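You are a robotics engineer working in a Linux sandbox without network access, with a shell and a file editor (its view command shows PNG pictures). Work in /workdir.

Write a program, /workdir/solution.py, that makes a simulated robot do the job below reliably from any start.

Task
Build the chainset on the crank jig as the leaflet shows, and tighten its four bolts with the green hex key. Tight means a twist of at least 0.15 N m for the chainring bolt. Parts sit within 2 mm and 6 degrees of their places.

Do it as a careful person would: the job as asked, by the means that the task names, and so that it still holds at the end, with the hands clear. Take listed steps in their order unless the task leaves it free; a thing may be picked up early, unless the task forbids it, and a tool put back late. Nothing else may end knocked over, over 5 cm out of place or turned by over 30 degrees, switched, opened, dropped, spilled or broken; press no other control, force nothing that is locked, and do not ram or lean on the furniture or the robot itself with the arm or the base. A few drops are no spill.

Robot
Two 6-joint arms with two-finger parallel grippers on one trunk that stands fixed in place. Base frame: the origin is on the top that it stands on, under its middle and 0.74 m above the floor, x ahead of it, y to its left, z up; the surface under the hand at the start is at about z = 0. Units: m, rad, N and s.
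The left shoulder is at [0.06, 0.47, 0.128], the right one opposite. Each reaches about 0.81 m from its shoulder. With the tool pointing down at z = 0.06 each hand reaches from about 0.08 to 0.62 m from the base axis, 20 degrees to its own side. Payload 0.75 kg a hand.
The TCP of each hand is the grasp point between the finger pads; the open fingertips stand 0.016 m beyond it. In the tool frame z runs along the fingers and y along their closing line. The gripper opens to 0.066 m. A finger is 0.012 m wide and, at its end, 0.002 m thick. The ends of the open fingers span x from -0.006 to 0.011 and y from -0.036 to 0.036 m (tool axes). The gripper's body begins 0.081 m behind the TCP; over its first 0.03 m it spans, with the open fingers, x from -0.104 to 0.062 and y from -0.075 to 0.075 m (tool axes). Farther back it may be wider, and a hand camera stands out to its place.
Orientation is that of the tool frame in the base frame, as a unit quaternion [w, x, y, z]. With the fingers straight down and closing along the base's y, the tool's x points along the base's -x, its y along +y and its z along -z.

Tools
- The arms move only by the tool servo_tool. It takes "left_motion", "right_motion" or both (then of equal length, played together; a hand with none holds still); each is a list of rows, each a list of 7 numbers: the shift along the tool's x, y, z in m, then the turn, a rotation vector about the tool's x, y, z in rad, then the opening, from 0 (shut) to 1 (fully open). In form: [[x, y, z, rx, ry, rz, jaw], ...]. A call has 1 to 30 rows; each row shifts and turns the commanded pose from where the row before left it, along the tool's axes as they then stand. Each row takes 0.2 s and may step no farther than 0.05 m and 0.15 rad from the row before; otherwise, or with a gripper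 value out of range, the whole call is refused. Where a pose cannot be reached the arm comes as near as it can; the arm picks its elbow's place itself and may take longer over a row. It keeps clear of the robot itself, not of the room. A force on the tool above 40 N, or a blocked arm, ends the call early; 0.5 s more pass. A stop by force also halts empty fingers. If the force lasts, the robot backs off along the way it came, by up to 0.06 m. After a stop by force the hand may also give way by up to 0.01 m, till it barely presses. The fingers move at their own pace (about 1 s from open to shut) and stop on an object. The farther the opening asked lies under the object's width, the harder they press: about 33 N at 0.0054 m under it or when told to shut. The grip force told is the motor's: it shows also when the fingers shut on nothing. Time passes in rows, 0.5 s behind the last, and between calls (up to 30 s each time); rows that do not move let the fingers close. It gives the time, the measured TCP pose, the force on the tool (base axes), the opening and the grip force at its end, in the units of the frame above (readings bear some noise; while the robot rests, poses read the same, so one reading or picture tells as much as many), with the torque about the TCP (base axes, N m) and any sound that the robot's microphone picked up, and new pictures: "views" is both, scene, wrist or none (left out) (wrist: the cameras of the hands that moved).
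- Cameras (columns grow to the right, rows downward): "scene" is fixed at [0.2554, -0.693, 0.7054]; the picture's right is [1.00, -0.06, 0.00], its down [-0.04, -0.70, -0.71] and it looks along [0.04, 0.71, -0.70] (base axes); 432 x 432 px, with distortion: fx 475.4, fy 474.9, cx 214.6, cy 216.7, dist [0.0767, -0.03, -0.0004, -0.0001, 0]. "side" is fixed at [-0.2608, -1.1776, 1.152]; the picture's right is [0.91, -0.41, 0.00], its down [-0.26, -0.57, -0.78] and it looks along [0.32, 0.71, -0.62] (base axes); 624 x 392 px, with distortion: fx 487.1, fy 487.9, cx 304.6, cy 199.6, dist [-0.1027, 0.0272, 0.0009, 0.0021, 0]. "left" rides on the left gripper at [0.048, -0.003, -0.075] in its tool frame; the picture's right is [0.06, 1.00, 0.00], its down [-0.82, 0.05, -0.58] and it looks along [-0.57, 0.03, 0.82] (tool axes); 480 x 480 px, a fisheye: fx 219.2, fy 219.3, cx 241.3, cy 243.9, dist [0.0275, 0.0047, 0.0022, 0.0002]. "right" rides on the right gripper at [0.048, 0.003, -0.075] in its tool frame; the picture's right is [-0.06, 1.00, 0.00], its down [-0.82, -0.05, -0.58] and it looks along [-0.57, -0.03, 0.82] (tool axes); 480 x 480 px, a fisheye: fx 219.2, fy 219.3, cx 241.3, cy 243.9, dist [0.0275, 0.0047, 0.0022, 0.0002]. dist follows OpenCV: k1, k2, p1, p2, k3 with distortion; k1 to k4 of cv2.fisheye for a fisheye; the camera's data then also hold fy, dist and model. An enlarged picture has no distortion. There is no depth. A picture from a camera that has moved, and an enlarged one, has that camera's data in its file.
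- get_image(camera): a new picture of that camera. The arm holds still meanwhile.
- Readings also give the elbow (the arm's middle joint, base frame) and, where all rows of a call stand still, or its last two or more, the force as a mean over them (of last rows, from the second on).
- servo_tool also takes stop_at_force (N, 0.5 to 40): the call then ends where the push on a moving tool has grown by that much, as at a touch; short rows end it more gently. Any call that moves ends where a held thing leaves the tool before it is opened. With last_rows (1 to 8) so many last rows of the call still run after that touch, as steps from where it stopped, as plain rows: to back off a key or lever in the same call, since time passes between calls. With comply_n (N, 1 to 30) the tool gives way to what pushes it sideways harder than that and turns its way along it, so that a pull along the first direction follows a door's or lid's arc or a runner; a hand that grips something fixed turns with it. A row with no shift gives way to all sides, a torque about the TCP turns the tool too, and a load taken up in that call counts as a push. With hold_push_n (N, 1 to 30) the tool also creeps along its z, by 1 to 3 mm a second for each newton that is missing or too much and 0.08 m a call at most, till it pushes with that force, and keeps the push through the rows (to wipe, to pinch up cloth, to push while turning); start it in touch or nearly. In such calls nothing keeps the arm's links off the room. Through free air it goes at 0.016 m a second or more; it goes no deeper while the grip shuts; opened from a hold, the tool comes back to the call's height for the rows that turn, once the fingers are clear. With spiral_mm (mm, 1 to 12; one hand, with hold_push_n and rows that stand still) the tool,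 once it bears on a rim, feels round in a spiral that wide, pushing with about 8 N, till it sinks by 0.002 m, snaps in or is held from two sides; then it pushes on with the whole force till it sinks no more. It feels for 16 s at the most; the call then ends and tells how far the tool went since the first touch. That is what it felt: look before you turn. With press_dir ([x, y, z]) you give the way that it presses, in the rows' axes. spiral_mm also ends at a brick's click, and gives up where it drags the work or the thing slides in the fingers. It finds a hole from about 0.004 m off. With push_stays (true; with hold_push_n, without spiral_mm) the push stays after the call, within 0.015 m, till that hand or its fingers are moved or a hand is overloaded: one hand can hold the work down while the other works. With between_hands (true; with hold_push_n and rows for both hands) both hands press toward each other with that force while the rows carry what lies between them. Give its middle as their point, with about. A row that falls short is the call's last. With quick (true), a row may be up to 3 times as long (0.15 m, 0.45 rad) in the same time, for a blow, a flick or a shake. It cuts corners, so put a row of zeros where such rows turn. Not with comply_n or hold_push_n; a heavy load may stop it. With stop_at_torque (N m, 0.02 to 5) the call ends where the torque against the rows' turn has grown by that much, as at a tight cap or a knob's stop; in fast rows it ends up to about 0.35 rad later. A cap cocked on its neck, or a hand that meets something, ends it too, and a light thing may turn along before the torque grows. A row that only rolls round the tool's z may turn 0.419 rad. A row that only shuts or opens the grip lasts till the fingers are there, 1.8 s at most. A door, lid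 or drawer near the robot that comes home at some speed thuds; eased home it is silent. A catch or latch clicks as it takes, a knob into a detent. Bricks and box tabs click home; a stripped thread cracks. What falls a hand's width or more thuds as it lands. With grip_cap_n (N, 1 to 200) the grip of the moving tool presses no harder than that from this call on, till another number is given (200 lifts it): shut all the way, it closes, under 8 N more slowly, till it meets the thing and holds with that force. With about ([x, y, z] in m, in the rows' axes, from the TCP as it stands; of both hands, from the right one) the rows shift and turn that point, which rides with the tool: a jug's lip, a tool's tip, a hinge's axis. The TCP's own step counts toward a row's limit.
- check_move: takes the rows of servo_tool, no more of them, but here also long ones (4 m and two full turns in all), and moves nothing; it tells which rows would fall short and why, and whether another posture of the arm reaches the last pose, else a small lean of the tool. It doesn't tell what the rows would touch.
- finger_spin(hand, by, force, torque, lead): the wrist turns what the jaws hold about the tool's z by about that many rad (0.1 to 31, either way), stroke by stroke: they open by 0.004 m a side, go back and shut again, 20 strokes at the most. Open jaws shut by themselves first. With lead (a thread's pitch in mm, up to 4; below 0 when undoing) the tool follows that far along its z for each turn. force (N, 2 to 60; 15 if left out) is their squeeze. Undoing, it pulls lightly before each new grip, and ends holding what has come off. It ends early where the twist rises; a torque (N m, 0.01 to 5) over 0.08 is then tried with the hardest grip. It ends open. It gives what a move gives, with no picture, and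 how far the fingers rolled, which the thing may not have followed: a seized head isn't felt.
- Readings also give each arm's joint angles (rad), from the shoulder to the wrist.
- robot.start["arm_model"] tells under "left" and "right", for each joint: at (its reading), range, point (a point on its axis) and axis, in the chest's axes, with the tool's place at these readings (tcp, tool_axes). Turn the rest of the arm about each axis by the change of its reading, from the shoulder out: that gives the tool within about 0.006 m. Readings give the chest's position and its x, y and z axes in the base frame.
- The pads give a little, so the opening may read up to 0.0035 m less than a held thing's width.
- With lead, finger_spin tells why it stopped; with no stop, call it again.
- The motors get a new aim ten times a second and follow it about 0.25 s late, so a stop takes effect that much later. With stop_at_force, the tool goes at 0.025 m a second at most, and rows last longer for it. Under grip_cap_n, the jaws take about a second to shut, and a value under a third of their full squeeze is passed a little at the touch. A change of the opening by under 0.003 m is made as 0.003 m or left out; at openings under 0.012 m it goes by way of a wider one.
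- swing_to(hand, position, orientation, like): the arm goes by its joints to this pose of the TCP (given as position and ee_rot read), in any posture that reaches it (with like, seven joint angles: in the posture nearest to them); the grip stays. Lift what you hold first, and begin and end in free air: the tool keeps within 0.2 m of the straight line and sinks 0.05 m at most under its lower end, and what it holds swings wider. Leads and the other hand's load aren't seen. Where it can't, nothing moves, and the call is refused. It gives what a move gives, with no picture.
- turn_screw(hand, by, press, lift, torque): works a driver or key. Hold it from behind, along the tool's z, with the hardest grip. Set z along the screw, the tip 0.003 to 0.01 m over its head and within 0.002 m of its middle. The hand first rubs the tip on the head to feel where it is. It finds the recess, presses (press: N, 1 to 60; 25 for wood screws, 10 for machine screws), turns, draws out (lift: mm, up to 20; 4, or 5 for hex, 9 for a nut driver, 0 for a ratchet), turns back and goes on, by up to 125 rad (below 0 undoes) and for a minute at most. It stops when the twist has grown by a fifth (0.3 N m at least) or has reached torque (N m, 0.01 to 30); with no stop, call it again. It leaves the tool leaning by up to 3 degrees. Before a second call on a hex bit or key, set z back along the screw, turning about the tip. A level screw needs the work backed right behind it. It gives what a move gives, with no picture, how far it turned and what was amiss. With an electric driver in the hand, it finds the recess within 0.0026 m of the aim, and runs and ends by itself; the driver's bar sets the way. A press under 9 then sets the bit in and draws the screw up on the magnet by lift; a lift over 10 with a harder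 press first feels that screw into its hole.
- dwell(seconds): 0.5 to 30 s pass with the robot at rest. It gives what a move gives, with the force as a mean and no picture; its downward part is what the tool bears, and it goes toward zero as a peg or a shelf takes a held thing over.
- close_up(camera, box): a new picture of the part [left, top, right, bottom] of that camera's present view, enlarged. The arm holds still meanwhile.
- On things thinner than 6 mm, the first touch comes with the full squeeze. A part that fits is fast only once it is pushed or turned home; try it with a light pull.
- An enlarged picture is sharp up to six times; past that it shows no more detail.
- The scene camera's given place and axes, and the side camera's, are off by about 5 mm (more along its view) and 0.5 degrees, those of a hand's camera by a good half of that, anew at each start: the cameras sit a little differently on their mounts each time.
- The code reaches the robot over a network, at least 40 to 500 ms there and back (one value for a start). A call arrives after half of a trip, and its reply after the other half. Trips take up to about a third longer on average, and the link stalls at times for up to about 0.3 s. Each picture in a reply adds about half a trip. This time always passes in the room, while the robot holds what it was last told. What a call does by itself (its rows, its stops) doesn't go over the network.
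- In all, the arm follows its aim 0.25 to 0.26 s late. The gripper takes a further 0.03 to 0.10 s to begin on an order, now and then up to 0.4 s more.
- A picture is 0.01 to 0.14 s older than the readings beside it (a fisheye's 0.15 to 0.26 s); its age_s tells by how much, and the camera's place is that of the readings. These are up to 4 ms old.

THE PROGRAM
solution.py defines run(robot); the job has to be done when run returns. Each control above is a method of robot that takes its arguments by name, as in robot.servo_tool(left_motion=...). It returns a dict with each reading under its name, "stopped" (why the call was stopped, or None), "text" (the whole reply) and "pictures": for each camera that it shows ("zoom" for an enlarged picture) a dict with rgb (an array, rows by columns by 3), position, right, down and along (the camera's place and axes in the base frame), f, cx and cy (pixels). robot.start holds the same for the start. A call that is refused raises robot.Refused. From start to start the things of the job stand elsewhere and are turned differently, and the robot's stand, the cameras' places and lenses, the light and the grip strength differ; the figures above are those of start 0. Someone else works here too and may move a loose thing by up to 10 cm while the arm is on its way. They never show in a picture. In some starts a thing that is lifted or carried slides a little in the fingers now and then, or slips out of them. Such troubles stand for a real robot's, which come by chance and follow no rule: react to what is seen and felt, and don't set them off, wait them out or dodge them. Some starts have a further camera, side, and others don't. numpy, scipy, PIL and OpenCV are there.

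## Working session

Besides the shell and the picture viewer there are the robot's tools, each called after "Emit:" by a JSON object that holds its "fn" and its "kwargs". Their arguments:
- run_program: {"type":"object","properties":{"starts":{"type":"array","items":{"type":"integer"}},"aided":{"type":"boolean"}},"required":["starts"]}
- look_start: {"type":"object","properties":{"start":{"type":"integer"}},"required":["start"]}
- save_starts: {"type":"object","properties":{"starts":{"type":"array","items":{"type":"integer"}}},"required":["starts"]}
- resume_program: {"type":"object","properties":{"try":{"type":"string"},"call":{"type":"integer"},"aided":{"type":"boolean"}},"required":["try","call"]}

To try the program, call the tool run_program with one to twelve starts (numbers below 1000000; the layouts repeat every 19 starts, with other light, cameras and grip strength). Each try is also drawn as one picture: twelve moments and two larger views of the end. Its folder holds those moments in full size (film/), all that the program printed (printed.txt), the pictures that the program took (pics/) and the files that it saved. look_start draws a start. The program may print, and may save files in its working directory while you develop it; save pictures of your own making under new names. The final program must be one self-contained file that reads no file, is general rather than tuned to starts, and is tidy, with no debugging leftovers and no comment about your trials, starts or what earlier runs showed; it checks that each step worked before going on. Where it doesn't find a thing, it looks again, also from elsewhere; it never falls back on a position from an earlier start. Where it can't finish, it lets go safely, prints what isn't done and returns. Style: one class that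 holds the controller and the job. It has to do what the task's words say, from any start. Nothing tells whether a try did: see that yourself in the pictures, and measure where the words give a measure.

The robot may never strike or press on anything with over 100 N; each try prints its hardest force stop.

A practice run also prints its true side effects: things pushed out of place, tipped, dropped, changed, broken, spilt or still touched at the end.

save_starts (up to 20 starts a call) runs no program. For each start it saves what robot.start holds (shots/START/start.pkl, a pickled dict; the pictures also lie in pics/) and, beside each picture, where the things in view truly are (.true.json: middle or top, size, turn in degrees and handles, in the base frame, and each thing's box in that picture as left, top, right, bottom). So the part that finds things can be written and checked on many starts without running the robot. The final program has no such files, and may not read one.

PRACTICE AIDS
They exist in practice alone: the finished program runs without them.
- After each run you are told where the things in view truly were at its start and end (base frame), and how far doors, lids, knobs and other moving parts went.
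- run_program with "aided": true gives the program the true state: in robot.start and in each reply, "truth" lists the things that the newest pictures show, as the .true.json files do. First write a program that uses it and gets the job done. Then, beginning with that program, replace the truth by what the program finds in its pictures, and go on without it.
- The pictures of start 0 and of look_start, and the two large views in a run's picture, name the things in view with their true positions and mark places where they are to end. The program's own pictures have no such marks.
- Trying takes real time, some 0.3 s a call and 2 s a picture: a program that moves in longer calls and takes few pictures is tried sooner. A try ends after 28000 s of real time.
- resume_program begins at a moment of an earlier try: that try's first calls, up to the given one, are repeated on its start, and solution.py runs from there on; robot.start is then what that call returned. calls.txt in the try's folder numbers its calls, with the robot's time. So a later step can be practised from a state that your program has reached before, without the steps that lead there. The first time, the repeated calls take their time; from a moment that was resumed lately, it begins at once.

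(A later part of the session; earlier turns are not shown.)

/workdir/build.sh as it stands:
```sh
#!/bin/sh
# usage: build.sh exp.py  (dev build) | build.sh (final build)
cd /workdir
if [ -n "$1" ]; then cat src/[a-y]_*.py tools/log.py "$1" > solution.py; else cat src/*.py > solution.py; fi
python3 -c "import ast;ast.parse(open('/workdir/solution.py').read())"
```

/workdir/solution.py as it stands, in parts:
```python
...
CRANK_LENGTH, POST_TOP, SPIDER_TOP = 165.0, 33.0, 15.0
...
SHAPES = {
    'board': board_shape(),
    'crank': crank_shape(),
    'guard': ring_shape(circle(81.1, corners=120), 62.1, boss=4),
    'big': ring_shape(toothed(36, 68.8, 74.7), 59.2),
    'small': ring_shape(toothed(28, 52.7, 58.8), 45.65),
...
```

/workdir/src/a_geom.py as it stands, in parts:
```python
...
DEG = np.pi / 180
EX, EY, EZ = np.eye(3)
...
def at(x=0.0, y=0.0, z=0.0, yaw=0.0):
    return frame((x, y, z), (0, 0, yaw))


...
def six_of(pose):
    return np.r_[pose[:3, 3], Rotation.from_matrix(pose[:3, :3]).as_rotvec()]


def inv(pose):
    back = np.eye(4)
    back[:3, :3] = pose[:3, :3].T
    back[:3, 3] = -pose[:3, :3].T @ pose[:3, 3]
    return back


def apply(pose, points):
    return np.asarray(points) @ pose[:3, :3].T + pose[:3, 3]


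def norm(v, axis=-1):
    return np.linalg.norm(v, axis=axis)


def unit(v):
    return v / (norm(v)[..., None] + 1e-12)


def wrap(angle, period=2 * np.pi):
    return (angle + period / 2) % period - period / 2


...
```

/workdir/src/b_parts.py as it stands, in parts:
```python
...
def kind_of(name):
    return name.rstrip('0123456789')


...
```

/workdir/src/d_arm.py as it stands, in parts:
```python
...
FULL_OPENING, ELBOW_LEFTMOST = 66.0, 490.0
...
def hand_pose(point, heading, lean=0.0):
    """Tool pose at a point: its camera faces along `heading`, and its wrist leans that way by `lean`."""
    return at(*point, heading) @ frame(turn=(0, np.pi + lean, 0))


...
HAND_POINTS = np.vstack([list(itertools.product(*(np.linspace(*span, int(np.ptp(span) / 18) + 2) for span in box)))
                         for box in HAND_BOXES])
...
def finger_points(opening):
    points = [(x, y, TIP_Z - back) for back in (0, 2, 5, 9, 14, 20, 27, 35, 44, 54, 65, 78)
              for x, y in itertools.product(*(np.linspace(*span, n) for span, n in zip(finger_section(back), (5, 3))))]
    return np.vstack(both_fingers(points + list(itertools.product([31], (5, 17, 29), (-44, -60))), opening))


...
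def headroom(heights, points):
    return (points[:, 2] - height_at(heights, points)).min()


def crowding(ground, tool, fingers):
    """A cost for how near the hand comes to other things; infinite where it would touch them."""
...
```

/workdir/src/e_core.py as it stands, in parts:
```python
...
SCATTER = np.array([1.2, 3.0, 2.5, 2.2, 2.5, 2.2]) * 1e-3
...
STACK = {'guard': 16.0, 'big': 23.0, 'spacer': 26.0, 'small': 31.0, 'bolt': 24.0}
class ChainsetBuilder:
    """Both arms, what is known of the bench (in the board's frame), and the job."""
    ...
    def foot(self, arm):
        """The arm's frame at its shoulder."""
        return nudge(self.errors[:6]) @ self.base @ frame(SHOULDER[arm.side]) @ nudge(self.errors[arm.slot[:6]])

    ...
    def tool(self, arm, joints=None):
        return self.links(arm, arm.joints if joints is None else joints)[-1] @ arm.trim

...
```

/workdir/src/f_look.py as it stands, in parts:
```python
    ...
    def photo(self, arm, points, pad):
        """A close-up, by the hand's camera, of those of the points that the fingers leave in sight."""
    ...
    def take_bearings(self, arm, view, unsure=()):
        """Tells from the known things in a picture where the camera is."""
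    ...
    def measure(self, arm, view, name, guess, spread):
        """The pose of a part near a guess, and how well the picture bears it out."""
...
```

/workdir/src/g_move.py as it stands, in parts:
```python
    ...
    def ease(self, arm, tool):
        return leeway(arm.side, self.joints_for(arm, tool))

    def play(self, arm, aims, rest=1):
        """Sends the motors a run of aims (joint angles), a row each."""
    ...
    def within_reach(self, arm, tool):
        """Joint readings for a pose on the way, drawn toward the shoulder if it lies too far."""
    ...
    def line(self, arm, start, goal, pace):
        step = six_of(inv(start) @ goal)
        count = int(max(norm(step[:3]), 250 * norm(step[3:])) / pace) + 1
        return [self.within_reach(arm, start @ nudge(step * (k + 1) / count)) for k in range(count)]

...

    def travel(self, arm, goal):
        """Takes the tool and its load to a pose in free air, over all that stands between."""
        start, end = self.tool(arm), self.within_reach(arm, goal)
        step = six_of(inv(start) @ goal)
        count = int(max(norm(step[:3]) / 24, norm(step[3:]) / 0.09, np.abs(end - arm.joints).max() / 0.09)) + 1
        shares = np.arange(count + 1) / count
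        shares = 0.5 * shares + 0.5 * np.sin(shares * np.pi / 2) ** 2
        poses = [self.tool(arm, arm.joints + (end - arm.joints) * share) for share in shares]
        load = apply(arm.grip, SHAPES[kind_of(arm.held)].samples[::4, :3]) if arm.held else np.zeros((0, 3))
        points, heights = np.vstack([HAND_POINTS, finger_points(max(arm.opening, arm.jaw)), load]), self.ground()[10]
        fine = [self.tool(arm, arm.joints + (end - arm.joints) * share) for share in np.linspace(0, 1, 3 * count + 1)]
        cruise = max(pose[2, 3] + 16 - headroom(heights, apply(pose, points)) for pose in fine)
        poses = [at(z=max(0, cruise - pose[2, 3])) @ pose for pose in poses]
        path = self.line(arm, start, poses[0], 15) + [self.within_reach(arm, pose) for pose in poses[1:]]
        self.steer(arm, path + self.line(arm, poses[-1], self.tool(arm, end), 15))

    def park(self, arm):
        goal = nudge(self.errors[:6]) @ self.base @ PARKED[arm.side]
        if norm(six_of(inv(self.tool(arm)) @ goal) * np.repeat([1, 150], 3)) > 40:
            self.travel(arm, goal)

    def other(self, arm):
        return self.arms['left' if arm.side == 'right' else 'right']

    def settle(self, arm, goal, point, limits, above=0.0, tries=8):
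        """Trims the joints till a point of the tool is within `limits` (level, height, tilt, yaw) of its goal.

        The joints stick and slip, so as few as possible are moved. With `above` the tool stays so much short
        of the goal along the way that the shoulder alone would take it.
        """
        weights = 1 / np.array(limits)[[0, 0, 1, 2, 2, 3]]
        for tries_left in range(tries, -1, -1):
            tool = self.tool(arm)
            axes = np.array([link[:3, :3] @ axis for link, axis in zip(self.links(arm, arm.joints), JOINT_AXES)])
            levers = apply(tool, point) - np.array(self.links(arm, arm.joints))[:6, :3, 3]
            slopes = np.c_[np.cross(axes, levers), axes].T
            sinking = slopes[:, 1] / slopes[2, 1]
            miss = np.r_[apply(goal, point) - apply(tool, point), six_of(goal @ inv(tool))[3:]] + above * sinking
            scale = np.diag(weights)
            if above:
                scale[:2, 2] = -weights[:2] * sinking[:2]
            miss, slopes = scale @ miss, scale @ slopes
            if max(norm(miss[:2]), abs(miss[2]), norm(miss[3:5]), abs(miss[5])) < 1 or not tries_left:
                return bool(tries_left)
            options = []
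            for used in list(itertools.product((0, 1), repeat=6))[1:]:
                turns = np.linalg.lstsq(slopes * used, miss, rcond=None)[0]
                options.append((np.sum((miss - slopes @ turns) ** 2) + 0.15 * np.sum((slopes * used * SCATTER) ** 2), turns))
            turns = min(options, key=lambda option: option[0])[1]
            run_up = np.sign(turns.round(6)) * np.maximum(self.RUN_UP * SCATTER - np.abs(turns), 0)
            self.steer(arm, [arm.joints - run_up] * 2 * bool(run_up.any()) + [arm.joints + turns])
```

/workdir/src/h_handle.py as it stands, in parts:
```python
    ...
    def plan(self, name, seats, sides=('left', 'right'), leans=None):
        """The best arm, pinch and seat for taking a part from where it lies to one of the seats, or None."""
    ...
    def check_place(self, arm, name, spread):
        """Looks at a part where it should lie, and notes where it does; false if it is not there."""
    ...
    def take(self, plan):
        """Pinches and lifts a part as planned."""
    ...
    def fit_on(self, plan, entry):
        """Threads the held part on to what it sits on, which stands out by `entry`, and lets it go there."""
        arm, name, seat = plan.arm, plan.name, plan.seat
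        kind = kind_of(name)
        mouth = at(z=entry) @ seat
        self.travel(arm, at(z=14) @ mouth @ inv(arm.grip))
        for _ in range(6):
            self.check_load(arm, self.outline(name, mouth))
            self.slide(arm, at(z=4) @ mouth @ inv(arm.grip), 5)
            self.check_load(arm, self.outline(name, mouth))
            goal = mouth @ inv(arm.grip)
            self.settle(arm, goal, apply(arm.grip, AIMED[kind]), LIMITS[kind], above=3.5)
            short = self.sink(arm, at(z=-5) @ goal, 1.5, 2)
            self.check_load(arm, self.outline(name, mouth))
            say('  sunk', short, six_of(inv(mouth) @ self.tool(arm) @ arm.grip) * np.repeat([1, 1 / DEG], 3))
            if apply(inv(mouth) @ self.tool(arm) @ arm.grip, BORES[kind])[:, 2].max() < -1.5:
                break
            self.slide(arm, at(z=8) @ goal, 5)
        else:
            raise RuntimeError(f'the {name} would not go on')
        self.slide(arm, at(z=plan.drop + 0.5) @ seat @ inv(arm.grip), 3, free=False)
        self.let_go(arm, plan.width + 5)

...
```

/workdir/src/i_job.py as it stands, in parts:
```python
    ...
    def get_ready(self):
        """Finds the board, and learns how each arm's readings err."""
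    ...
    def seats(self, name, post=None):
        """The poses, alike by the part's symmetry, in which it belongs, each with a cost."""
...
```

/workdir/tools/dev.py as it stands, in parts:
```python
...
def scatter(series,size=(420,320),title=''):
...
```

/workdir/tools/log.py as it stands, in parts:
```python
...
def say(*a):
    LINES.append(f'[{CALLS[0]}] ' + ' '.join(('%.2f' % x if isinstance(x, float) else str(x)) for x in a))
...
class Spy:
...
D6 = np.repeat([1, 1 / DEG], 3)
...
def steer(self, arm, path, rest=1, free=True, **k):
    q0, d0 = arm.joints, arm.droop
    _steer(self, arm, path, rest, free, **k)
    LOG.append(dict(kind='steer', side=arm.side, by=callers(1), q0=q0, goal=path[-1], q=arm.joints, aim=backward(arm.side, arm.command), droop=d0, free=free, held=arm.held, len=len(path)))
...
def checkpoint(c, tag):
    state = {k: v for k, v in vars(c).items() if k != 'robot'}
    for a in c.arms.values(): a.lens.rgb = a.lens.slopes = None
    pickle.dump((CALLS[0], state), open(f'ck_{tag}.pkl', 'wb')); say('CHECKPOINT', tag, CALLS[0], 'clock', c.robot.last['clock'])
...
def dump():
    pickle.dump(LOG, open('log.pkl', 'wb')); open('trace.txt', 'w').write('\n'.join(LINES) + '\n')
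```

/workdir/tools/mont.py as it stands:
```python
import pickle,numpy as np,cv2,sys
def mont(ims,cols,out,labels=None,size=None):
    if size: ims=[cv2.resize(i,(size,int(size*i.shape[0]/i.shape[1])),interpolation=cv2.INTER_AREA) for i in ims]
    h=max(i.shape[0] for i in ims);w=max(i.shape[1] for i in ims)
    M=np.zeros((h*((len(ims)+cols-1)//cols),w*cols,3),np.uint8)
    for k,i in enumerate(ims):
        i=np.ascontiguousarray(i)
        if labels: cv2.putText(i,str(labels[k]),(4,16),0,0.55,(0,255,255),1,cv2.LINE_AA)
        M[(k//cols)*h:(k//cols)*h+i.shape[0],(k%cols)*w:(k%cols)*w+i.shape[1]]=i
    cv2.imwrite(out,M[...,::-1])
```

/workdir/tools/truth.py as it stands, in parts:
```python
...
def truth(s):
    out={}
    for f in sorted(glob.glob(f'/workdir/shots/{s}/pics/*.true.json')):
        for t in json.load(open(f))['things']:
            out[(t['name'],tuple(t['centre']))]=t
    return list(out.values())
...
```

View /workdir/pics/ov.png

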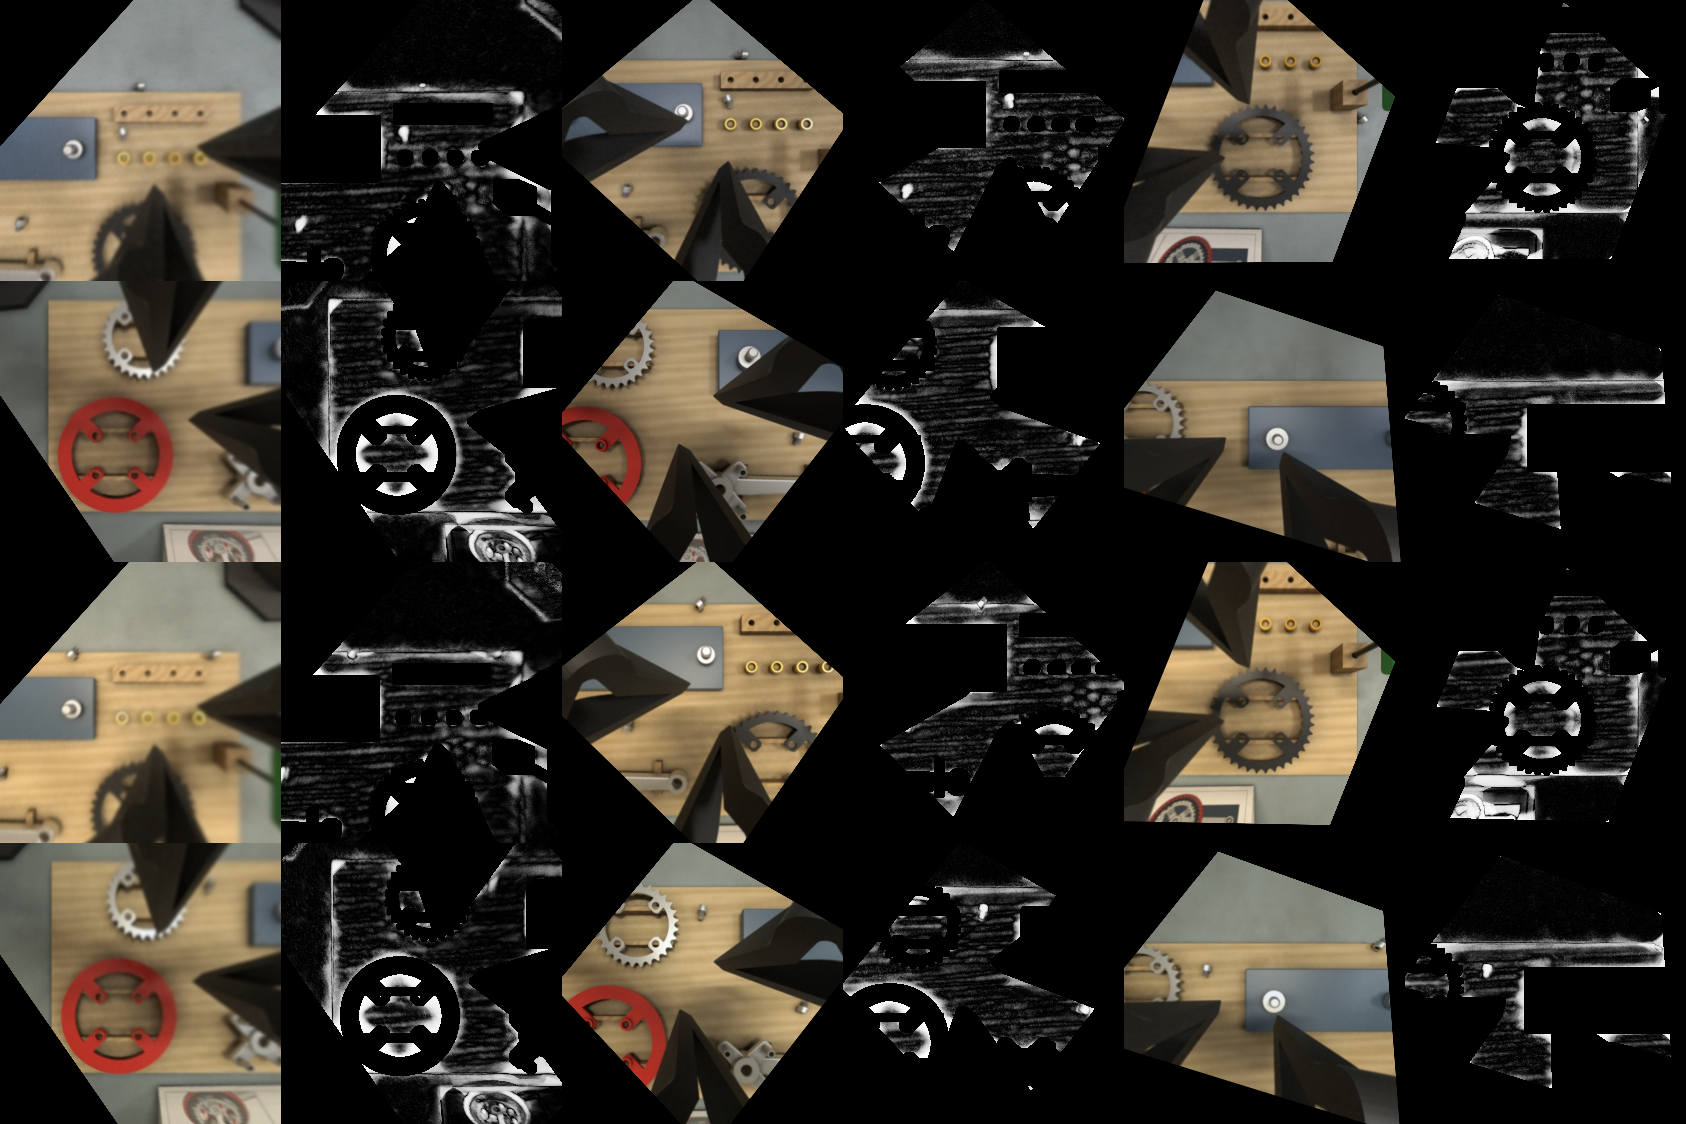

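```bash
cd /workdir && python3 - <<'E'
p='src/g_move.py'; s=open(p).read()
a=s.index("    def travel"); b=s.index("    def park")
s=s[:a]+'''    def travel(self, arm, goal):
        """Takes the tool and its load to a pose in free air, over all that stands between and round the mast."""
        start, end = self.tool(arm), self.within_reach(arm, goal)
        step = six_of(inv(start) @ goal)
        count = int(max(norm(step[:3]) / 24, norm(step[3:]) / 0.09, np.abs(end - arm.joints).max() / 0.09)) + 1
        shares = np.linspace(0, 1, 3 * count + 1)
        shares = 0.5 * shares + 0.5 * np.sin(shares * np.pi / 2) ** 2
        direct = [self.tool(arm, arm.joints + (end - arm.joints) * share) for share in shares]
        load = apply(arm.grip, SHAPES[kind_of(arm.held)].samples[::4, :3]) if arm.held else np.zeros((0, 3))
        points, heights = np.vstack([HAND_POINTS, finger_points(max(arm.opening, arm.jaw)), load]), self.ground()[10]
        routes = []
        for bulge in (0, 50, 110, 180):
            poses = [at(y=bulge * np.sin(np.pi * share)) @ pose for share, pose in zip(shares, direct)]
            cruise = max(pose[2, 3] + 16 - headroom(heights, apply(pose, points)) for pose in poses)
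            routes.append((cruise + 0.3 * bulge, [at(z=max(0, cruise - pose[2, 3])) @ pose for pose in poses[::3]]))
        poses = min(routes, key=lambda route: route[0])[1]
        path = self.line(arm, start, poses[0], 15) + [self.within_reach(arm, pose) for pose in poses[1:]]
        self.steer(arm, path + self.line(arm, poses[-1], self.tool(arm, end), 15))

    def hover(self, arm, point, height, roll=0.0, lean=0.1):
        """Brings the hand's camera to a height, as nearly over a point as the arm allows."""
        outward = unit((point - self.foot(arm)[:3, 3]) * (1, 1, 0))
        ground, options = self.ground(), []
        for back, forth, swing in itertools.product(range(-120, 400, 30), (0, 60, -60, 140, -140), (0, 0.7, -0.7)):
            pose = hand_pose((0, 0, 0), np.arctan2(outward[1], outward[0]) + roll + swing, lean)
            pose[:3, 3] = np.r_[point[:2], height] - back * outward + forth * EY - (pose @ arm.mount)[:3, 3]
            options.append((np.hypot(back, forth) + 40 * abs(swing), pose))
        for _, pose in sorted(options, key=lambda option: option[0]):
            if self.ease(arm, pose) > 0.08 and crowding(ground, pose, finger_points(FULL_OPENING)) == 0:
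                self.park(self.other(arm))
                return self.travel(arm, pose)
        raise RuntimeError(f'the {arm.side} arm finds no place to look from')

'''+s[b:]
s=s.replace('''            run_up = np.sign(turns.round(6)) * np.maximum(self.RUN_UP * SCATTER - np.abs(turns), 0)
            self.steer(arm, [arm.joints - run_up] * 2 * bool(run_up.any()) + [arm.joints + turns])
''','''            self.steer(arm, [arm.joints + turns])
''')
open(p,'w').write(s)
p='src/h_handle.py'; s=open(p).read()
s=s.replace("[:, 2].max() < -1.5:","[:, 2].max() < -min(1.5, entry / 2):")
open(p,'w').write(s)
E
cat >> tools/log.py <<'E'
def true_bolts(robot):
    sys.path.insert(0, '/workdir/tools'); from truth import truth
    s = min(range(19), key=lambda s: norm(np.array(pickle.load(open(f'/workdir/shots/{s}/start.pkl', 'rb'))['left_position']) - robot.start['left_position']))
    T = truth(s); b = [t for t in T if t['name'] == 'chainset board'][0]; B = inv(at(b['centre'][0] * 1e3, b['centre'][1] * 1e3, 0, b['yaw'] * DEG))
    return np.array([apply(B, np.array(t['centre']) * 1e3) for t in T if 'bolt' in t['name']])
def run(robot):
    t0 = time.time()
    try: body(Spy(robot))
    except Exception: traceback.print_exc(limit=-3)
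    dump(); print('real %.0f' % (time.time() - t0))
E
cat > exp.py <<'E'
def body(robot):
    c=ChainsetBuilder(robot); c.tb=true_bolts(robot); say(c.tb)
    c.get_ready()
    for name,post in (('crank',None),('guard',None),('big',None),('spacer0',1),('spacer1',2),('spacer2',0),('spacer3',3),('small',None)):
        c.play(c.arms['left'],[],1); checkpoint(c,name)
        p=c.plan(name,c.seats(name,post)); c.take(p)
        c.fit_on(p,13 if name=='crank' else POST_TOP-STACK[kind_of(name)])
        c.places[name]=p.seat; p.arm.jaw=50; c.play(p.arm,[],3)
        ok=c.check_place(p.arm,name,(.7,.7,2,.02,.02,.01)); say('PLACED',name,ok,six_of(inv(p.seat)@c.places[name])*D6)
        c.places[name]=p.seat
    for k,b in enumerate(c.tb):
        arm=c.arms['right' if b[0]>-20 else 'left']; arm.jaw=66
        c.hover(arm,b,250); c.take_bearings(arm,c.photo(arm,b,170)); v=c.photo(arm,b,20)
        c.places[f'bolt{k}'],sc=max([c.measure(arm,v,f'bolt{k}',at(b[0],b[1],12*(b[2]>12),y*DEG)@LYING,(2,2,.3,.03,.03,.15)) for y in range(0,360,30)],key=lambda t:t[1]); say('BOLT',k,sc)
    c.play(c.arms['left'],[],1); checkpoint(c,'bolts')
E
./build.sh exp.py
```

```text
(no output)
```

Emit:
{"fn": "run_program", "kwargs": {"starts": [0,1,3,5]}}

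```text
start 0: the program ran to its end; ended at 378 s after 252 calls; force stops 0; side effects: none; picture: runs/010_start0/film.png
truly, at the start (base frame, m): crank arm middle [0.458, 0.05, 0.037], turned -84.0 degrees; chain guard middle [0.402, 0.306, 0.028], turned -84.0 degrees; big chainring middle [0.457, -0.181, 0.026], turned -84.0 degrees; small chainring middle [0.241, 0.249, 0.026], turned -84.0 degrees; chainring spacer middle [0.318, -0.165, 0.023], turned -84.0 degrees; chainring spacer middle [0.322, -0.201, 0.023], turned -84.0 degrees; chainring spacer middle [0.325, -0.236, 0.023], turned -84.0 degrees; chainring spacer middle [0.329, -0.272, 0.023], turned -84.0 degrees; chainring bolt middle [0.212, -0.196, 0.006], turned -174.0 degrees; chainring bolt middle [0.4, -0.004, 0.018], turned 112.0 degrees; chainring bolt middle [0.285, -0.167, 0.018], turned 81.0 degrees; chainring bolt middle [0.413, -0.339, 0.006], turned -126.0 degrees; chainset board middle [0.359, 0.036, 0.024], turned -84.0 degrees; crank jig middle [0.289, -0.012, 0.032], turned -84.0 degrees; hex key middle [0.385, -0.309, 0.064], turned 6.0 degrees; chainset leaflet middle [0.642, 0.051, 0.133], turned -83.0 degrees
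truly, at the end (base frame, m): crank arm middle [0.288, -0.008, 0.055], turned -84.0 degrees; chain guard middle [0.281, 0.062, 0.058], turned -84.0 degrees; big chainring middle [0.282, 0.062, 0.063], turned -84.0 degrees; small chainring middle [0.281, 0.062, 0.071], turned -84.0 degrees; chainring spacer middle [0.305, 0.092, 0.067], turned 58.0 degrees; chainring spacer middle [0.252, 0.086, 0.067], turned 48.0 degrees; chainring spacer middle [0.311, 0.039, 0.067], turned 48.0 degrees; chainring spacer middle [0.258, 0.033, 0.067], turned 8.0 degrees; chainring bolt middle [0.212, -0.196, 0.006], turned -174.0 degrees; chainring bolt middle [0.4, -0.004, 0.018], turned 112.0 degrees; chainring bolt middle [0.285, -0.167, 0.018], turned 81.0 degrees; chainring bolt middle [0.413, -0.339, 0.006], turned -126.0 degrees; hex key middle [0.385, -0.309, 0.064], turned 6.0 degrees; scrap tray middle [0.522, -0.661, 0.013], turned -84.0 degrees; crank jig middle [0.289, -0.012, 0.032], turned -84.0 degrees; chainset board middle [0.359, 0.035, 0.024], turned -84.0 degrees
real 500

start 1: the program ran to its end; ended at 82 s after 32 calls; force stops 0; side effects: none; picture: runs/010_start1/film.png
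truly, at the start (base frame, m): crank arm middle [0.453, 0.006, 0.037], turned -87.0 degrees; chain guard middle [0.411, 0.265, 0.028], turned -87.0 degrees; big chainring middle [0.439, -0.224, 0.026], turned -87.0 degrees; small chainring middle [0.247, 0.217, 0.026], turned -87.0 degrees; chainring spacer middle [0.3, -0.201, 0.023], turned -87.0 degrees; chainring spacer middle [0.302, -0.237, 0.023], turned -87.0 degrees; chainring spacer middle [0.304, -0.273, 0.023], turned -87.0 degrees; chainring spacer middle [0.305, -0.309, 0.023], turned -87.0 degrees; chainring bolt middle [0.23, 0.125, 0.018], turned -72.0 degrees; chainring bolt middle [0.375, -0.018, 0.018], turned -64.0 degrees; chainring bolt middle [0.214, -0.334, 0.018], turned -1.0 degrees; chainring bolt middle [0.202, -0.133, 0.018], turned -47.0 degrees; hex key middle [0.359, -0.348, 0.064], turned 3.0 degrees; crank jig middle [0.28, -0.046, 0.032], turned -87.0 degrees; chainset board middle [0.353, -0.003, 0.024], turned -87.0 degrees; chainset leaflet middle [0.631, 0.006, 0.133], turned -88.0 degrees
truly, at the end (base frame, m): crank arm middle [0.317, -0.039, 0.043], turned -87.0 degrees; chain guard middle [0.411, 0.265, 0.028], turned -87.0 degrees; big chainring middle [0.439, -0.224, 0.026], turned -87.0 degrees; small chainring middle [0.247, 0.217, 0.026], turned -87.0 degrees; chainring spacer middle [0.3, -0.201, 0.023], turned -87.0 degrees; chainring spacer middle [0.302, -0.237, 0.023], turned -87.0 degrees; chainring spacer middle [0.304, -0.273, 0.023], turned -87.0 degrees; chainring spacer middle [0.305, -0.309, 0.023], turned -87.0 degrees; chainring bolt middle [0.23, 0.125, 0.018], turned -72.0 degrees; chainring bolt middle [0.375, -0.018, 0.018], turned -64.0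 degrees; chainring bolt middle [0.214, -0.334, 0.018], turned -1.0 degrees; chainring bolt middle [0.202, -0.133, 0.018], turned -47.0 degrees; crank jig middle [0.28, -0.046, 0.032], turned -87.0 degrees; chainset board middle [0.353, -0.003, 0.024], turned -87.0 degrees; hex key middle [0.359, -0.348, 0.064], turned 3.0 degrees; chainset leaflet middle [0.631, 0.006, 0.133], turned -88.0 degrees
Traceback (most recent call last):
  File "solution.py", line 1231, in steer
    _steer(self, arm, path, rest, free, **k)
    ~~~~~~^^^^^^^^^^^^^^^^^^^^^^^^^^^^^^^^^^
  File "solution.py", line 934, in steer
    self.play(arm, aims, rest)
    ~~~~~~~~~^^^^^^^^^^^^^^^^^
  File "solution.py", line 925, in play
    raise RuntimeError(f'the {arm.side} arm did not finish a move')
RuntimeError: the left arm did not finish a move
real 95

start 3: the program ran to its end; ended at 416 s after 267 calls; force stops 0; side effects: none; picture: runs/010_start3/film.png
truly, at the start (base frame, m): crank arm middle [0.377, 0.013, 0.037], turned -83.0 degrees; chain guard middle [0.316, 0.269, 0.028], turned -83.0 degrees; big chainring middle [0.379, -0.217, 0.026], turned -83.0 degrees; small chainring middle [0.156, 0.209, 0.026], turned -83.0 degrees; chainring spacer middle [0.24, -0.204, 0.023], turned -83.0 degrees; chainring spacer middle [0.244, -0.239, 0.023], turned -83.0 degrees; chainring spacer middle [0.248, -0.275, 0.023], turned -83.0 degrees; chainring spacer middle [0.252, -0.311, 0.023], turned -83.0 degrees; chainring bolt middle [0.392, -0.329, 0.018], turned 52.0 degrees; chainring bolt middle [0.14, -0.081, 0.018], turned 15.0 degrees; chainring bolt middle [0.211, -0.228, 0.018], turned 75.0 degrees; chainring bolt middle [0.206, -0.358, 0.018], turned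 132.0 degrees; chainset board middle [0.278, -0.003, 0.024], turned -83.0 degrees; hex key middle [0.309, -0.346, 0.064], turned 7.0 degrees; chainset leaflet middle [0.56, -0.005, 0.133], turned -84.0 degrees; crank jig middle [0.208, -0.051, 0.032], turned -83.0 degrees
truly, at the end (base frame, m): crank arm middle [0.208, -0.048, 0.055], turned -83.0 degrees; chain guard middle [0.199, 0.023, 0.058], turned -83.0 degrees; big chainring middle [0.199, 0.022, 0.063], turned -83.0 degrees; small chainring middle [0.199, 0.023, 0.071], turned -83.0 degrees; chainring spacer middle [0.223, 0.052, 0.067], turned -150.0 degrees; chainring spacer middle [0.17, 0.046, 0.067], turned -141.0 degrees; chainring spacer middle [0.229, 0.0, 0.067], turned -131.0 degrees; chainring spacer middle [0.176, -0.007, 0.067], turned -131.0 degrees; chainring bolt middle [0.392, -0.329, 0.018], turned 52.0 degrees; chainring bolt middle [0.14, -0.081, 0.018], turned 15.0 degrees; chainring bolt middle [0.211, -0.228, 0.018], turned 75.0 degrees; chainring bolt middle [0.206, -0.358, 0.018], turned 132.0 degrees; hex key middle [0.309, -0.346, 0.064], turned 7.0 degrees; crank jig middle [0.208, -0.051, 0.032], turned -83.0 degrees; chainset board middle [0.278, -0.003, 0.024], turned -83.0 degrees
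real 536

start 5: the program ran to its end; ended at 332 s after 249 calls; force stops 0; side effects: ring spacer is still touched; picture: runs/010_start5/film.png
truly, at the start (base frame, m): crank arm middle [0.418, 0.04, 0.037], turned -95.0 degrees; chain guard middle [0.41, 0.303, 0.028], turned -95.0 degrees; big chainring middle [0.374, -0.186, 0.026], turned -95.0 degrees; small chainring middle [0.241, 0.277, 0.026], turned -95.0 degrees; chainring spacer middle [0.24, -0.145, 0.023], turned -95.0 degrees; chainring spacer middle [0.237, -0.181, 0.023], turned -95.0 degrees; chainring spacer middle [0.234, -0.217, 0.023], turned -95.0 degrees; chainring spacer middle [0.231, -0.252, 0.023], turned -95.0 degrees; chainring bolt middle [0.252, 0.153, 0.018], turned 175.0 degrees; chainring bolt middle [0.279, -0.199, 0.018], turned 22.0 degrees; chainring bolt middle [0.152, -0.266, 0.018], turned 56.0 degrees; chainring bolt middle [0.261, -0.255, 0.018], turned -36.0 degrees; hex key middle [0.279, -0.299, 0.064], turned -5.0 degrees; chainset board middle [0.318, 0.044, 0.024], turned -95.0 degrees; crank jig middle [0.24, 0.011, 0.032], turned -95.0 degrees; chainset leaflet middle [0.599, 0.016, 0.133], turned -95.0 degrees
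truly, at the end (base frame, m): crank arm middle [0.24, 0.015, 0.055], turned -95.0 degrees; chain guard middle [0.246, 0.085, 0.058], turned -95.0 degrees; big chainring middle [0.246, 0.086, 0.063], turned -95.0 degrees; small chainring middle [0.241, 0.277, 0.026], turned -95.0 degrees; chainring spacer middle [0.274, 0.109, 0.081], turned 80.0 degrees; chainring spacer middle [0.237, -0.181, 0.023], turned -95.0 degrees; chainring spacer middle [0.234, -0.217, 0.023], turned -95.0 degrees; chainring bolt middle [0.252, 0.153, 0.018], turned 175.0 degrees; chainring bolt middle [0.279, -0.199, 0.018], turned 22.0 degrees; chainring bolt middle [0.152, -0.266, 0.018], turned 56.0 degrees; chainring bolt middle [0.261, -0.255, 0.018], turned -36.0 degrees; chainset board middle [0.318, 0.044, 0.024], turned -95.0 degrees; crank jig middle [0.24, 0.011, 0.032], turned -95.0 degrees; chainset leaflet middle [0.599, 0.016, 0.133], turned -95.0 degrees; hex key middle [0.279, -0.299, 0.064], turned -5.0 degrees
Traceback (most recent call last):
  File "solution.py", line 1254, in run
    try: body(Spy(robot))
         ~~~~^^^^^^^^^^^^
  File "solution.py", line 1263, in body
    c.fit_on(p,13 if name=='crank' else POST_TOP-STACK[kind_of(name)])
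    ~~~~~~~~^^^^^^^^^^^^^^^^^^^^^^^^^^^^^^^^^^^^^^^^^^^^^^^^^^^^^^^^^^
  File "solution.py", line 1136, in fit_on
    raise RuntimeError(f'the {name} would not go on')
RuntimeError: the spacer0 would not go on
real 442
```

```bash
cd /workdir && tail -12 runs/010_start1/trace.txt | cut -c1-200; python3 - <<'E'
exec(open('/workdir/tools/dev.py').read())
L=load('010_start1'); print([l for l in L if 'r' in l][-1]['r']['text'])
E
grep -E "PLAN|PLACED|sunk|settle|BOLT|CHECK" runs/010_start5/trace.txt | sed 's/array//' | cut -c1-140;  grep -hE "PLACED|BOLT|bolts" runs/010_start[03]/trace.txt | cut -c1-140
```

```text
[17]   match 17 study_fingers<get_ready fingers score 0.89 n 234 strain 0.63 [ 0.25 -0.2   0.16 -0.09 -0.13  0.01]
[19]   match 19 take_bearings<get_ready 10 score 0.79 n 684 strain 0.31 [ 0.24 -0.06 -0.06 -0.08  0.02  0.  ]
[20] CHECKPOINT crank 20 clock 59.60
[20] PLAN crank ('left', 'cost 0.49', 'w', 21.5, 'gap', 5, 'drop', 0, 'lean -15', 'origin', array([58.84,  0.  , -0.1 ]), 'seat yaw 0')
[22]   match 22 take_bearings<check_place 9 score 0.36 n 1052 strain 1.54 [-0.75 -0.46  1.07  0.13  0.07  0.25]
[22]   match 22 measure<check_place crank score 0.51 n 1441 strain 1.62 [-0.48 -0.13  1.09 -0.23  0.27  0.15]
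[24]   match 24 take_bearings<check_place 9 score 0.38 n 1036 strain 0.50 [ 0.33  0.27 -0.13 -0.03  0.05  0.05]
[24]   match 24 measure<check_place crank score 0.51 n 1269 strain 0.64 [-0.1  -0.28  0.31 -0.16 -0.08  0.02]
[26]   settle left True 1 [ 1.43  1.76 10.27]
[29]   sink left 3 [ 0.52  0.   -2.96]
[30]   jaw left 0 -> 22.40 F 32.80
[32] HALT servo_tool stopped in row 12 (left hand): the held thing left the tool; the commanded pose is now the measured one play<steer<steer<travel<fit_on<body
clock: 82.0
left_position: [0.2795, -0.0353, 0.0715]
left_ee_rot: [0.101, 0.678, 0.724, -0.074]
left_contact_force: [1.5, -2.9, 1.1]
left_moment: [0.13, 0.07, 0.0]
left_opening: 0.0
left_grip_force: 26.5
left_joint angles: [1.14, 0.578, 0.0, 1.269, 0.068, 1.051, -0.394]
left_elbow: [0.1489, 0.2762, 0.347]
right_position: [0.3381, -0.3936, 0.2428]
right_ee_rot: [0.001, -0.008, 0.999, 0.031]
right_contact_force: [2.1, 0.5, 2.0]
right_moment: [-0.05, 0.1, 0.0]
right_opening: 0.04
right_grip_force: 0.2
right_joint angles: [0.227, -0.243, 0.0, 1.785, 0.059, 1.587, 0.211]
right_elbow: [0.046, -0.4729, 0.4339]
left joints allow a turn about the tool's z of: [2.618, -3.316]
chest position: [0.0, 0.0001, 0.1282]
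chest axes: [[1.0, 0.0, 0.0], [0.0, 1.0, 0.0], [0.0, 0.0, 1.0]]
stopped in row 12 (left hand): the held thing left the tool; the commanded pose is now the measured one
[20] CHECKPOINT crank 20 clock 58.20
[20] PLAN crank ('left', 'cost 0.04', 'w', 21.5, 'gap', 5, 'drop', 0, 'lean -0', 'origin', ([59.2 ,  0.  , 13.55]), 'seat yaw 0')
[28]   settle left True 3 [0.6  1.45 6.55]
[38]   settle left True 1 [ 0.26 -0.36  4.21]
[41]   sunk 5.35 [-0.94 -1.23 -0.03  0.03  0.25 -0.12]
[47]   settle left True 2 [1.15 0.3  4.6 ]
[50]   sunk 3.80 [-0.54 -0.66 -1.03 -0.28  0.09  0.16]
[54]   settle left True 0 [0.61 0.42 4.37]
[57]   sunk 3.95 [ 0.32  0.94 -0.41 -0.04  0.3   0.26]
[69]   settle left False 8 [1.03 0.55 2.97]
[72]   sunk 3.35 [ 0.36 -0.   -2.02 -0.05 -0.17 -0.15]
[77] PLACED crank True [-0.25 -0.44  0.74 -0.12  0.22  0.16]
[78] CHECKPOINT guard 78 clock 125.90
[78] PLAN guard ('left', 'cost 0.63', 'w', 19.200000000000003, 'gap', 5, 'drop', 0, 'lean -0', 'origin', ([ 3.2 , 71.4 , 12.05]), 'seat yaw 
[84]   settle left True 1 [ 1.4   2.53 11.57]
[98]   settle left True 7 [0.45 0.14 3.96]
[100]   sunk -0.38 [-0.29 -0.08 -5.16 -0.19  1.01  0.1 ]
[105] PLACED guard True [ 0.55 -0.05 -0.41 -0.03 -0.04  0.02]
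[106] CHECKPOINT big 106 clock 162.70
[106] PLAN big ('right', 'cost 0.65', 'w', 15.700000000000003, 'gap', 5, 'drop', 0, 'lean -0', 'origin', ([  3.2 , -66.85,  12.05]), 'seat y
[113]   settle right True 1 [-2.19  2.29 10.36]
[129]   settle right False 8 [-0.83  0.96  3.5 ]
[132]   sunk 5.16 [ 0.12  1.09 -0.    0.09 -0.27  0.2 ]
[137]   settle right True 1 [-0.58  0.31  2.93]
[140]   sunk 5.44 [-0.77  0.54  0.25  0.04  0.02  0.16]
[144]   settle right True 0 [-0.25  0.14  3.89]
[147]   sunk 5.72 [ 0.39  0.71  0.42 -0.03 -0.27  0.05]
[151]   settle right True 0 [-0.28  0.32  4.03]
[154]   sunk 5.17 [-0.06  0.6   0.08  0.01 -0.13 -0.08]
[161]   settle right True 3 [-0.    0.19  4.11]
[164]   sunk 5.91 [-1.94  0.8   0.91  0.16  0.29  0.04]
[168]   settle right True 0 [-0.61  0.25  4.5 ]
[171]   sunk 3.48 [-0.62  0.18 -2.03  0.49 -0.38 -0.06]
[176] PLACED big True [-0.6   0.45 -0.12  0.13  0.   -0.1 ]
[177] CHECKPOINT spacer0 177 clock 249.20
[177] PLAN spacer0 ('right', 'cost 0.01', 'w', 16.5, 'gap', 5, 'drop', 1, 'lean 30', 'origin', ([ 1.95, -0.  , 16.54]), 'seat yaw 160')
[183]   settle right True 1 [-1.77  1.08  8.96]
[201]   settle right False 8 [ 1.51 -0.1   3.04]
[204]   sunk 4.43 [-2.41 -0.63  0.37  0.26  1.87 -0.73]
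[216]   settle right False 8 [-2.08 -0.21  5.13]
[219]   sunk 5.11 [ 2.74  1.62  0.34 -0.83 -0.15 -1.04]
[223]   settle right True 0 [-0.32  0.05  3.37]
[226]   sunk 4.18 [ 0.17  0.28 -1.1  -0.54  0.26 -1.85]
[230]   settle right True 0 [-0.23  0.13  3.6 ]
[233]   sunk 4.76 [ 0.05 -1.34 -0.03 -0.59 -0.1  -2.  ]
[237]   settle right True 0 [-0.44  0.03  4.81]
[240]   sunk 5.65 [-0.84 -1.83  0.51 -0.21  1.01 -2.19]
[245]   settle right True 1 [-0.36  0.38  2.77]
[248]   sunk 5.94 [-0.64 -0.65  0.99 -0.71 -0.07 -0.46]
[47] PLACED crank True [0.29 0.28 0.28 0.48 0.02 0.08]
[68] PLACED guard True [ 0.46 -0.2  -0.04 -0.09  0.12  0.14]
[91] PLACED big True [-0.37 -0.01 -0.04 -0.03 -0.48  0.02]
[121] PLACED spacer0 True [-0.24 -0.28 -0.62 -0.1  -0.44 -0.04]
[146] PLACED spacer1 True [-0.14  0.15 -0.05  0.58 -1.05 -0.08]
[178] PLACED spacer2 True [-0.38  0.01 -0.38  0.01 -0.01 -0.03]
[202] PLACED spacer3 True [ 0.18  0.25 -0.14 -0.15 -0.16  0.  ]
[238] PLACED small True [-0.23 -0.5   0.42  0.02  0.01  0.04]
[242] BOLT 0 0.38
[245] BOLT 1 0.36
[248] BOLT 2 0.30
[251] BOLT 3 0.31
[252] CHECKPOINT bolts 252 clock 377.60
[60] PLACED crank True [ 0.48  0.3   0.6   0.1   0.14 -0.05]
[85] PLACED guard True [-0.04 -0.1  -0.45 -0.33 -0.19 -0.11]
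[110] PLACED big True [-0.53  0.18  0.02 -0.18  0.    0.  ]
[137] PLACED spacer0 True [-0.05  0.33 -0.45 -0.42  0.04  0.04]
[166] PLACED spacer1 True [-0.58 -0.23 -0.49 -0.03 -0.31 -0.02]
[194] PLACED spacer2 True [-0.23 -0.17 -0.73 -0.41 -0.18 -0.02]
[220] PLACED spacer3 True [-0.23 -0.05 -0.91 -0.15 -1.01 -0.04]
[253] PLACED small True [-0.24  0.08  0.74 -0.02 -0.23  0.12]
[257] BOLT 0 0.32
[260] BOLT 1 0.35
[263] BOLT 2 0.31
[266] BOLT 3 0.38
[267] CHECKPOINT bolts 267 clock 416.00
```

```bash
cd /workdir && cat > tools/t12.py <<'E'
exec(open('/workdir/tools/dev.py').read())
np.set_printoptions(precision=1)
ims=[]
for run in sys.argv[1:]:
    L=load(run); S=[l for l in L if l['kind']=='steer' and l['free']]
    for side in ('left','right'):
        T=[l for l in S if l['side']==side]
        q0,q,aim,goal=[np.array([l[k] for l in T]) for k in ('q0','q','aim','goal')]; small=np.array([l['by']=='settle' for l in T])
        e=wrap(aim-q)*1e3; d=(q-q0)*1e3; want=(goal-q0)*1e3; out=''
        row=[]
        for j in range(6):
            p=small&(d[:,j]>.7)&(want[:,j]>0); m=small&(d[:,j]<-.7)&(want[:,j]<0); st=small&(np.abs(d[:,j])<.7)&(want[:,j]!=0); un=small&(want[:,j]==0)
            if p.any() and m.any(): out+=' | %4.1f %5.1f s%.1f %d/%d u%.2f'%((e[p,j].mean()-e[m,j].mean())/2,(e[p,j].mean()+e[m,j].mean())/2,(e[p,j].std()+e[m,j].std())/2,st.sum(),st.sum()+p.sum()+m.sum(),(np.abs(d[un,j])>1).mean())
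            else: out+=' | --'
            row.append(scatter([(np.clip(want[small,j],-15,15),np.clip(d[small,j],-15,15))],(320,260),f'j{j}'))
        print(run,side[0],out); ims.append(np.hstack(row))
cv2.imwrite('pics/ov.png',np.vstack(ims[-4:]))
E
python3 tools/t12.py 009_start1 009_start3 010_start3 010_start0 010_start5
```

```text
009_start1 l  |  2.1  -2.0 s0.0 0/2 u0.23 | 18.5 -24.4 s8.0 11/21 u0.00 | 12.4  -7.2 s7.3 0/11 u0.14 |  2.4   1.3 s2.5 3/20 u0.42 |  4.0  -4.2 s3.8 6/24 u0.62 |  2.9  -0.7 s3.0 4/19 u0.69
009_start1 r  |  3.2  -3.4 s0.6 1/4 u0.12 | 21.4 -22.7 s4.2 0/18 u0.09 |  6.2  -7.0 s8.8 1/15 u0.54 |  1.8   2.6 s2.7 5/20 u0.50 |  4.3   0.4 s4.3 2/17 u0.67 |  1.6   0.5 s3.0 1/25 u0.75
009_start3 l  |  2.7  -2.2 s0.2 0/3 u0.17 | 20.4 -22.1 s5.0 1/7 u0.00 | -- |  3.2  -0.1 s0.6 1/5 u0.67 | -- |  1.2  -1.8 s2.8 1/8 u0.00
009_start3 r  | -- | 17.8 -22.0 s4.5 5/23 u0.00 |  1.8  -1.9 s4.2 2/8 u0.30 |  2.2   2.9 s2.9 3/22 u0.44 |  2.3   1.3 s3.2 2/21 u0.70 |  2.7   2.8 s2.7 4/27 u0.75
010_start3 l  |  2.0   0.2 s0.7 1/5 u0.14 | 13.4 -21.2 s5.8 10/17 u0.00 | 10.9  -7.5 s2.2 0/5 u0.21 |  1.6  -1.1 s1.6 2/5 u0.14 |  5.8  -1.2 s2.0 3/9 u0.22 |  2.0   0.3 s2.8 1/12 u0.00
010_start3 r  |  1.6  -1.2 s0.7 2/6 u0.04 | 19.5 -20.8 s3.8 8/26 u0.00 |  5.1  -5.8 s3.5 0/12 u0.47 |  2.8   0.9 s2.7 1/19 u0.27 |  2.0  -2.7 s2.6 1/17 u0.54 |  2.6  -2.1 s2.4 5/25 u0.00
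010_start0 l  | -- | -- | -- |  1.2  -0.9 s2.1 2/8 u0.33 |  2.4  -4.1 s1.2 2/9 u0.50 |  3.2  -0.5 s0.7 3/6 u0.20
010_start0 r  | -- | 21.4 -21.1 s2.0 4/12 u0.14 |  7.6  -7.7 s2.6 3/13 u0.54 |  2.2  -1.1 s1.7 3/16 u0.50 |  3.2  -1.4 s1.4 3/14 u0.42 |  2.7   0.5 s3.5 5/20 u0.33
010_start5 l  | -- | 15.8 -29.1 s5.1 10/13 u0.00 |  6.2  -7.5 s1.8 0/5 u0.24 |  2.0   0.7 s1.4 2/8 u0.14 | -0.7  -3.2 s2.2 8/20 u1.00 |  1.1  -0.8 s2.2 0/14 u0.25
010_start5 r  | -- | -- |  5.3   1.5 s6.5 3/11 u0.35 |  2.1  -0.1 s1.8 4/15 u0.19 |  1.2   0.5 s5.2 7/22 u0.62 |  2.3   1.8 s2.1 8/20 u0.09
```

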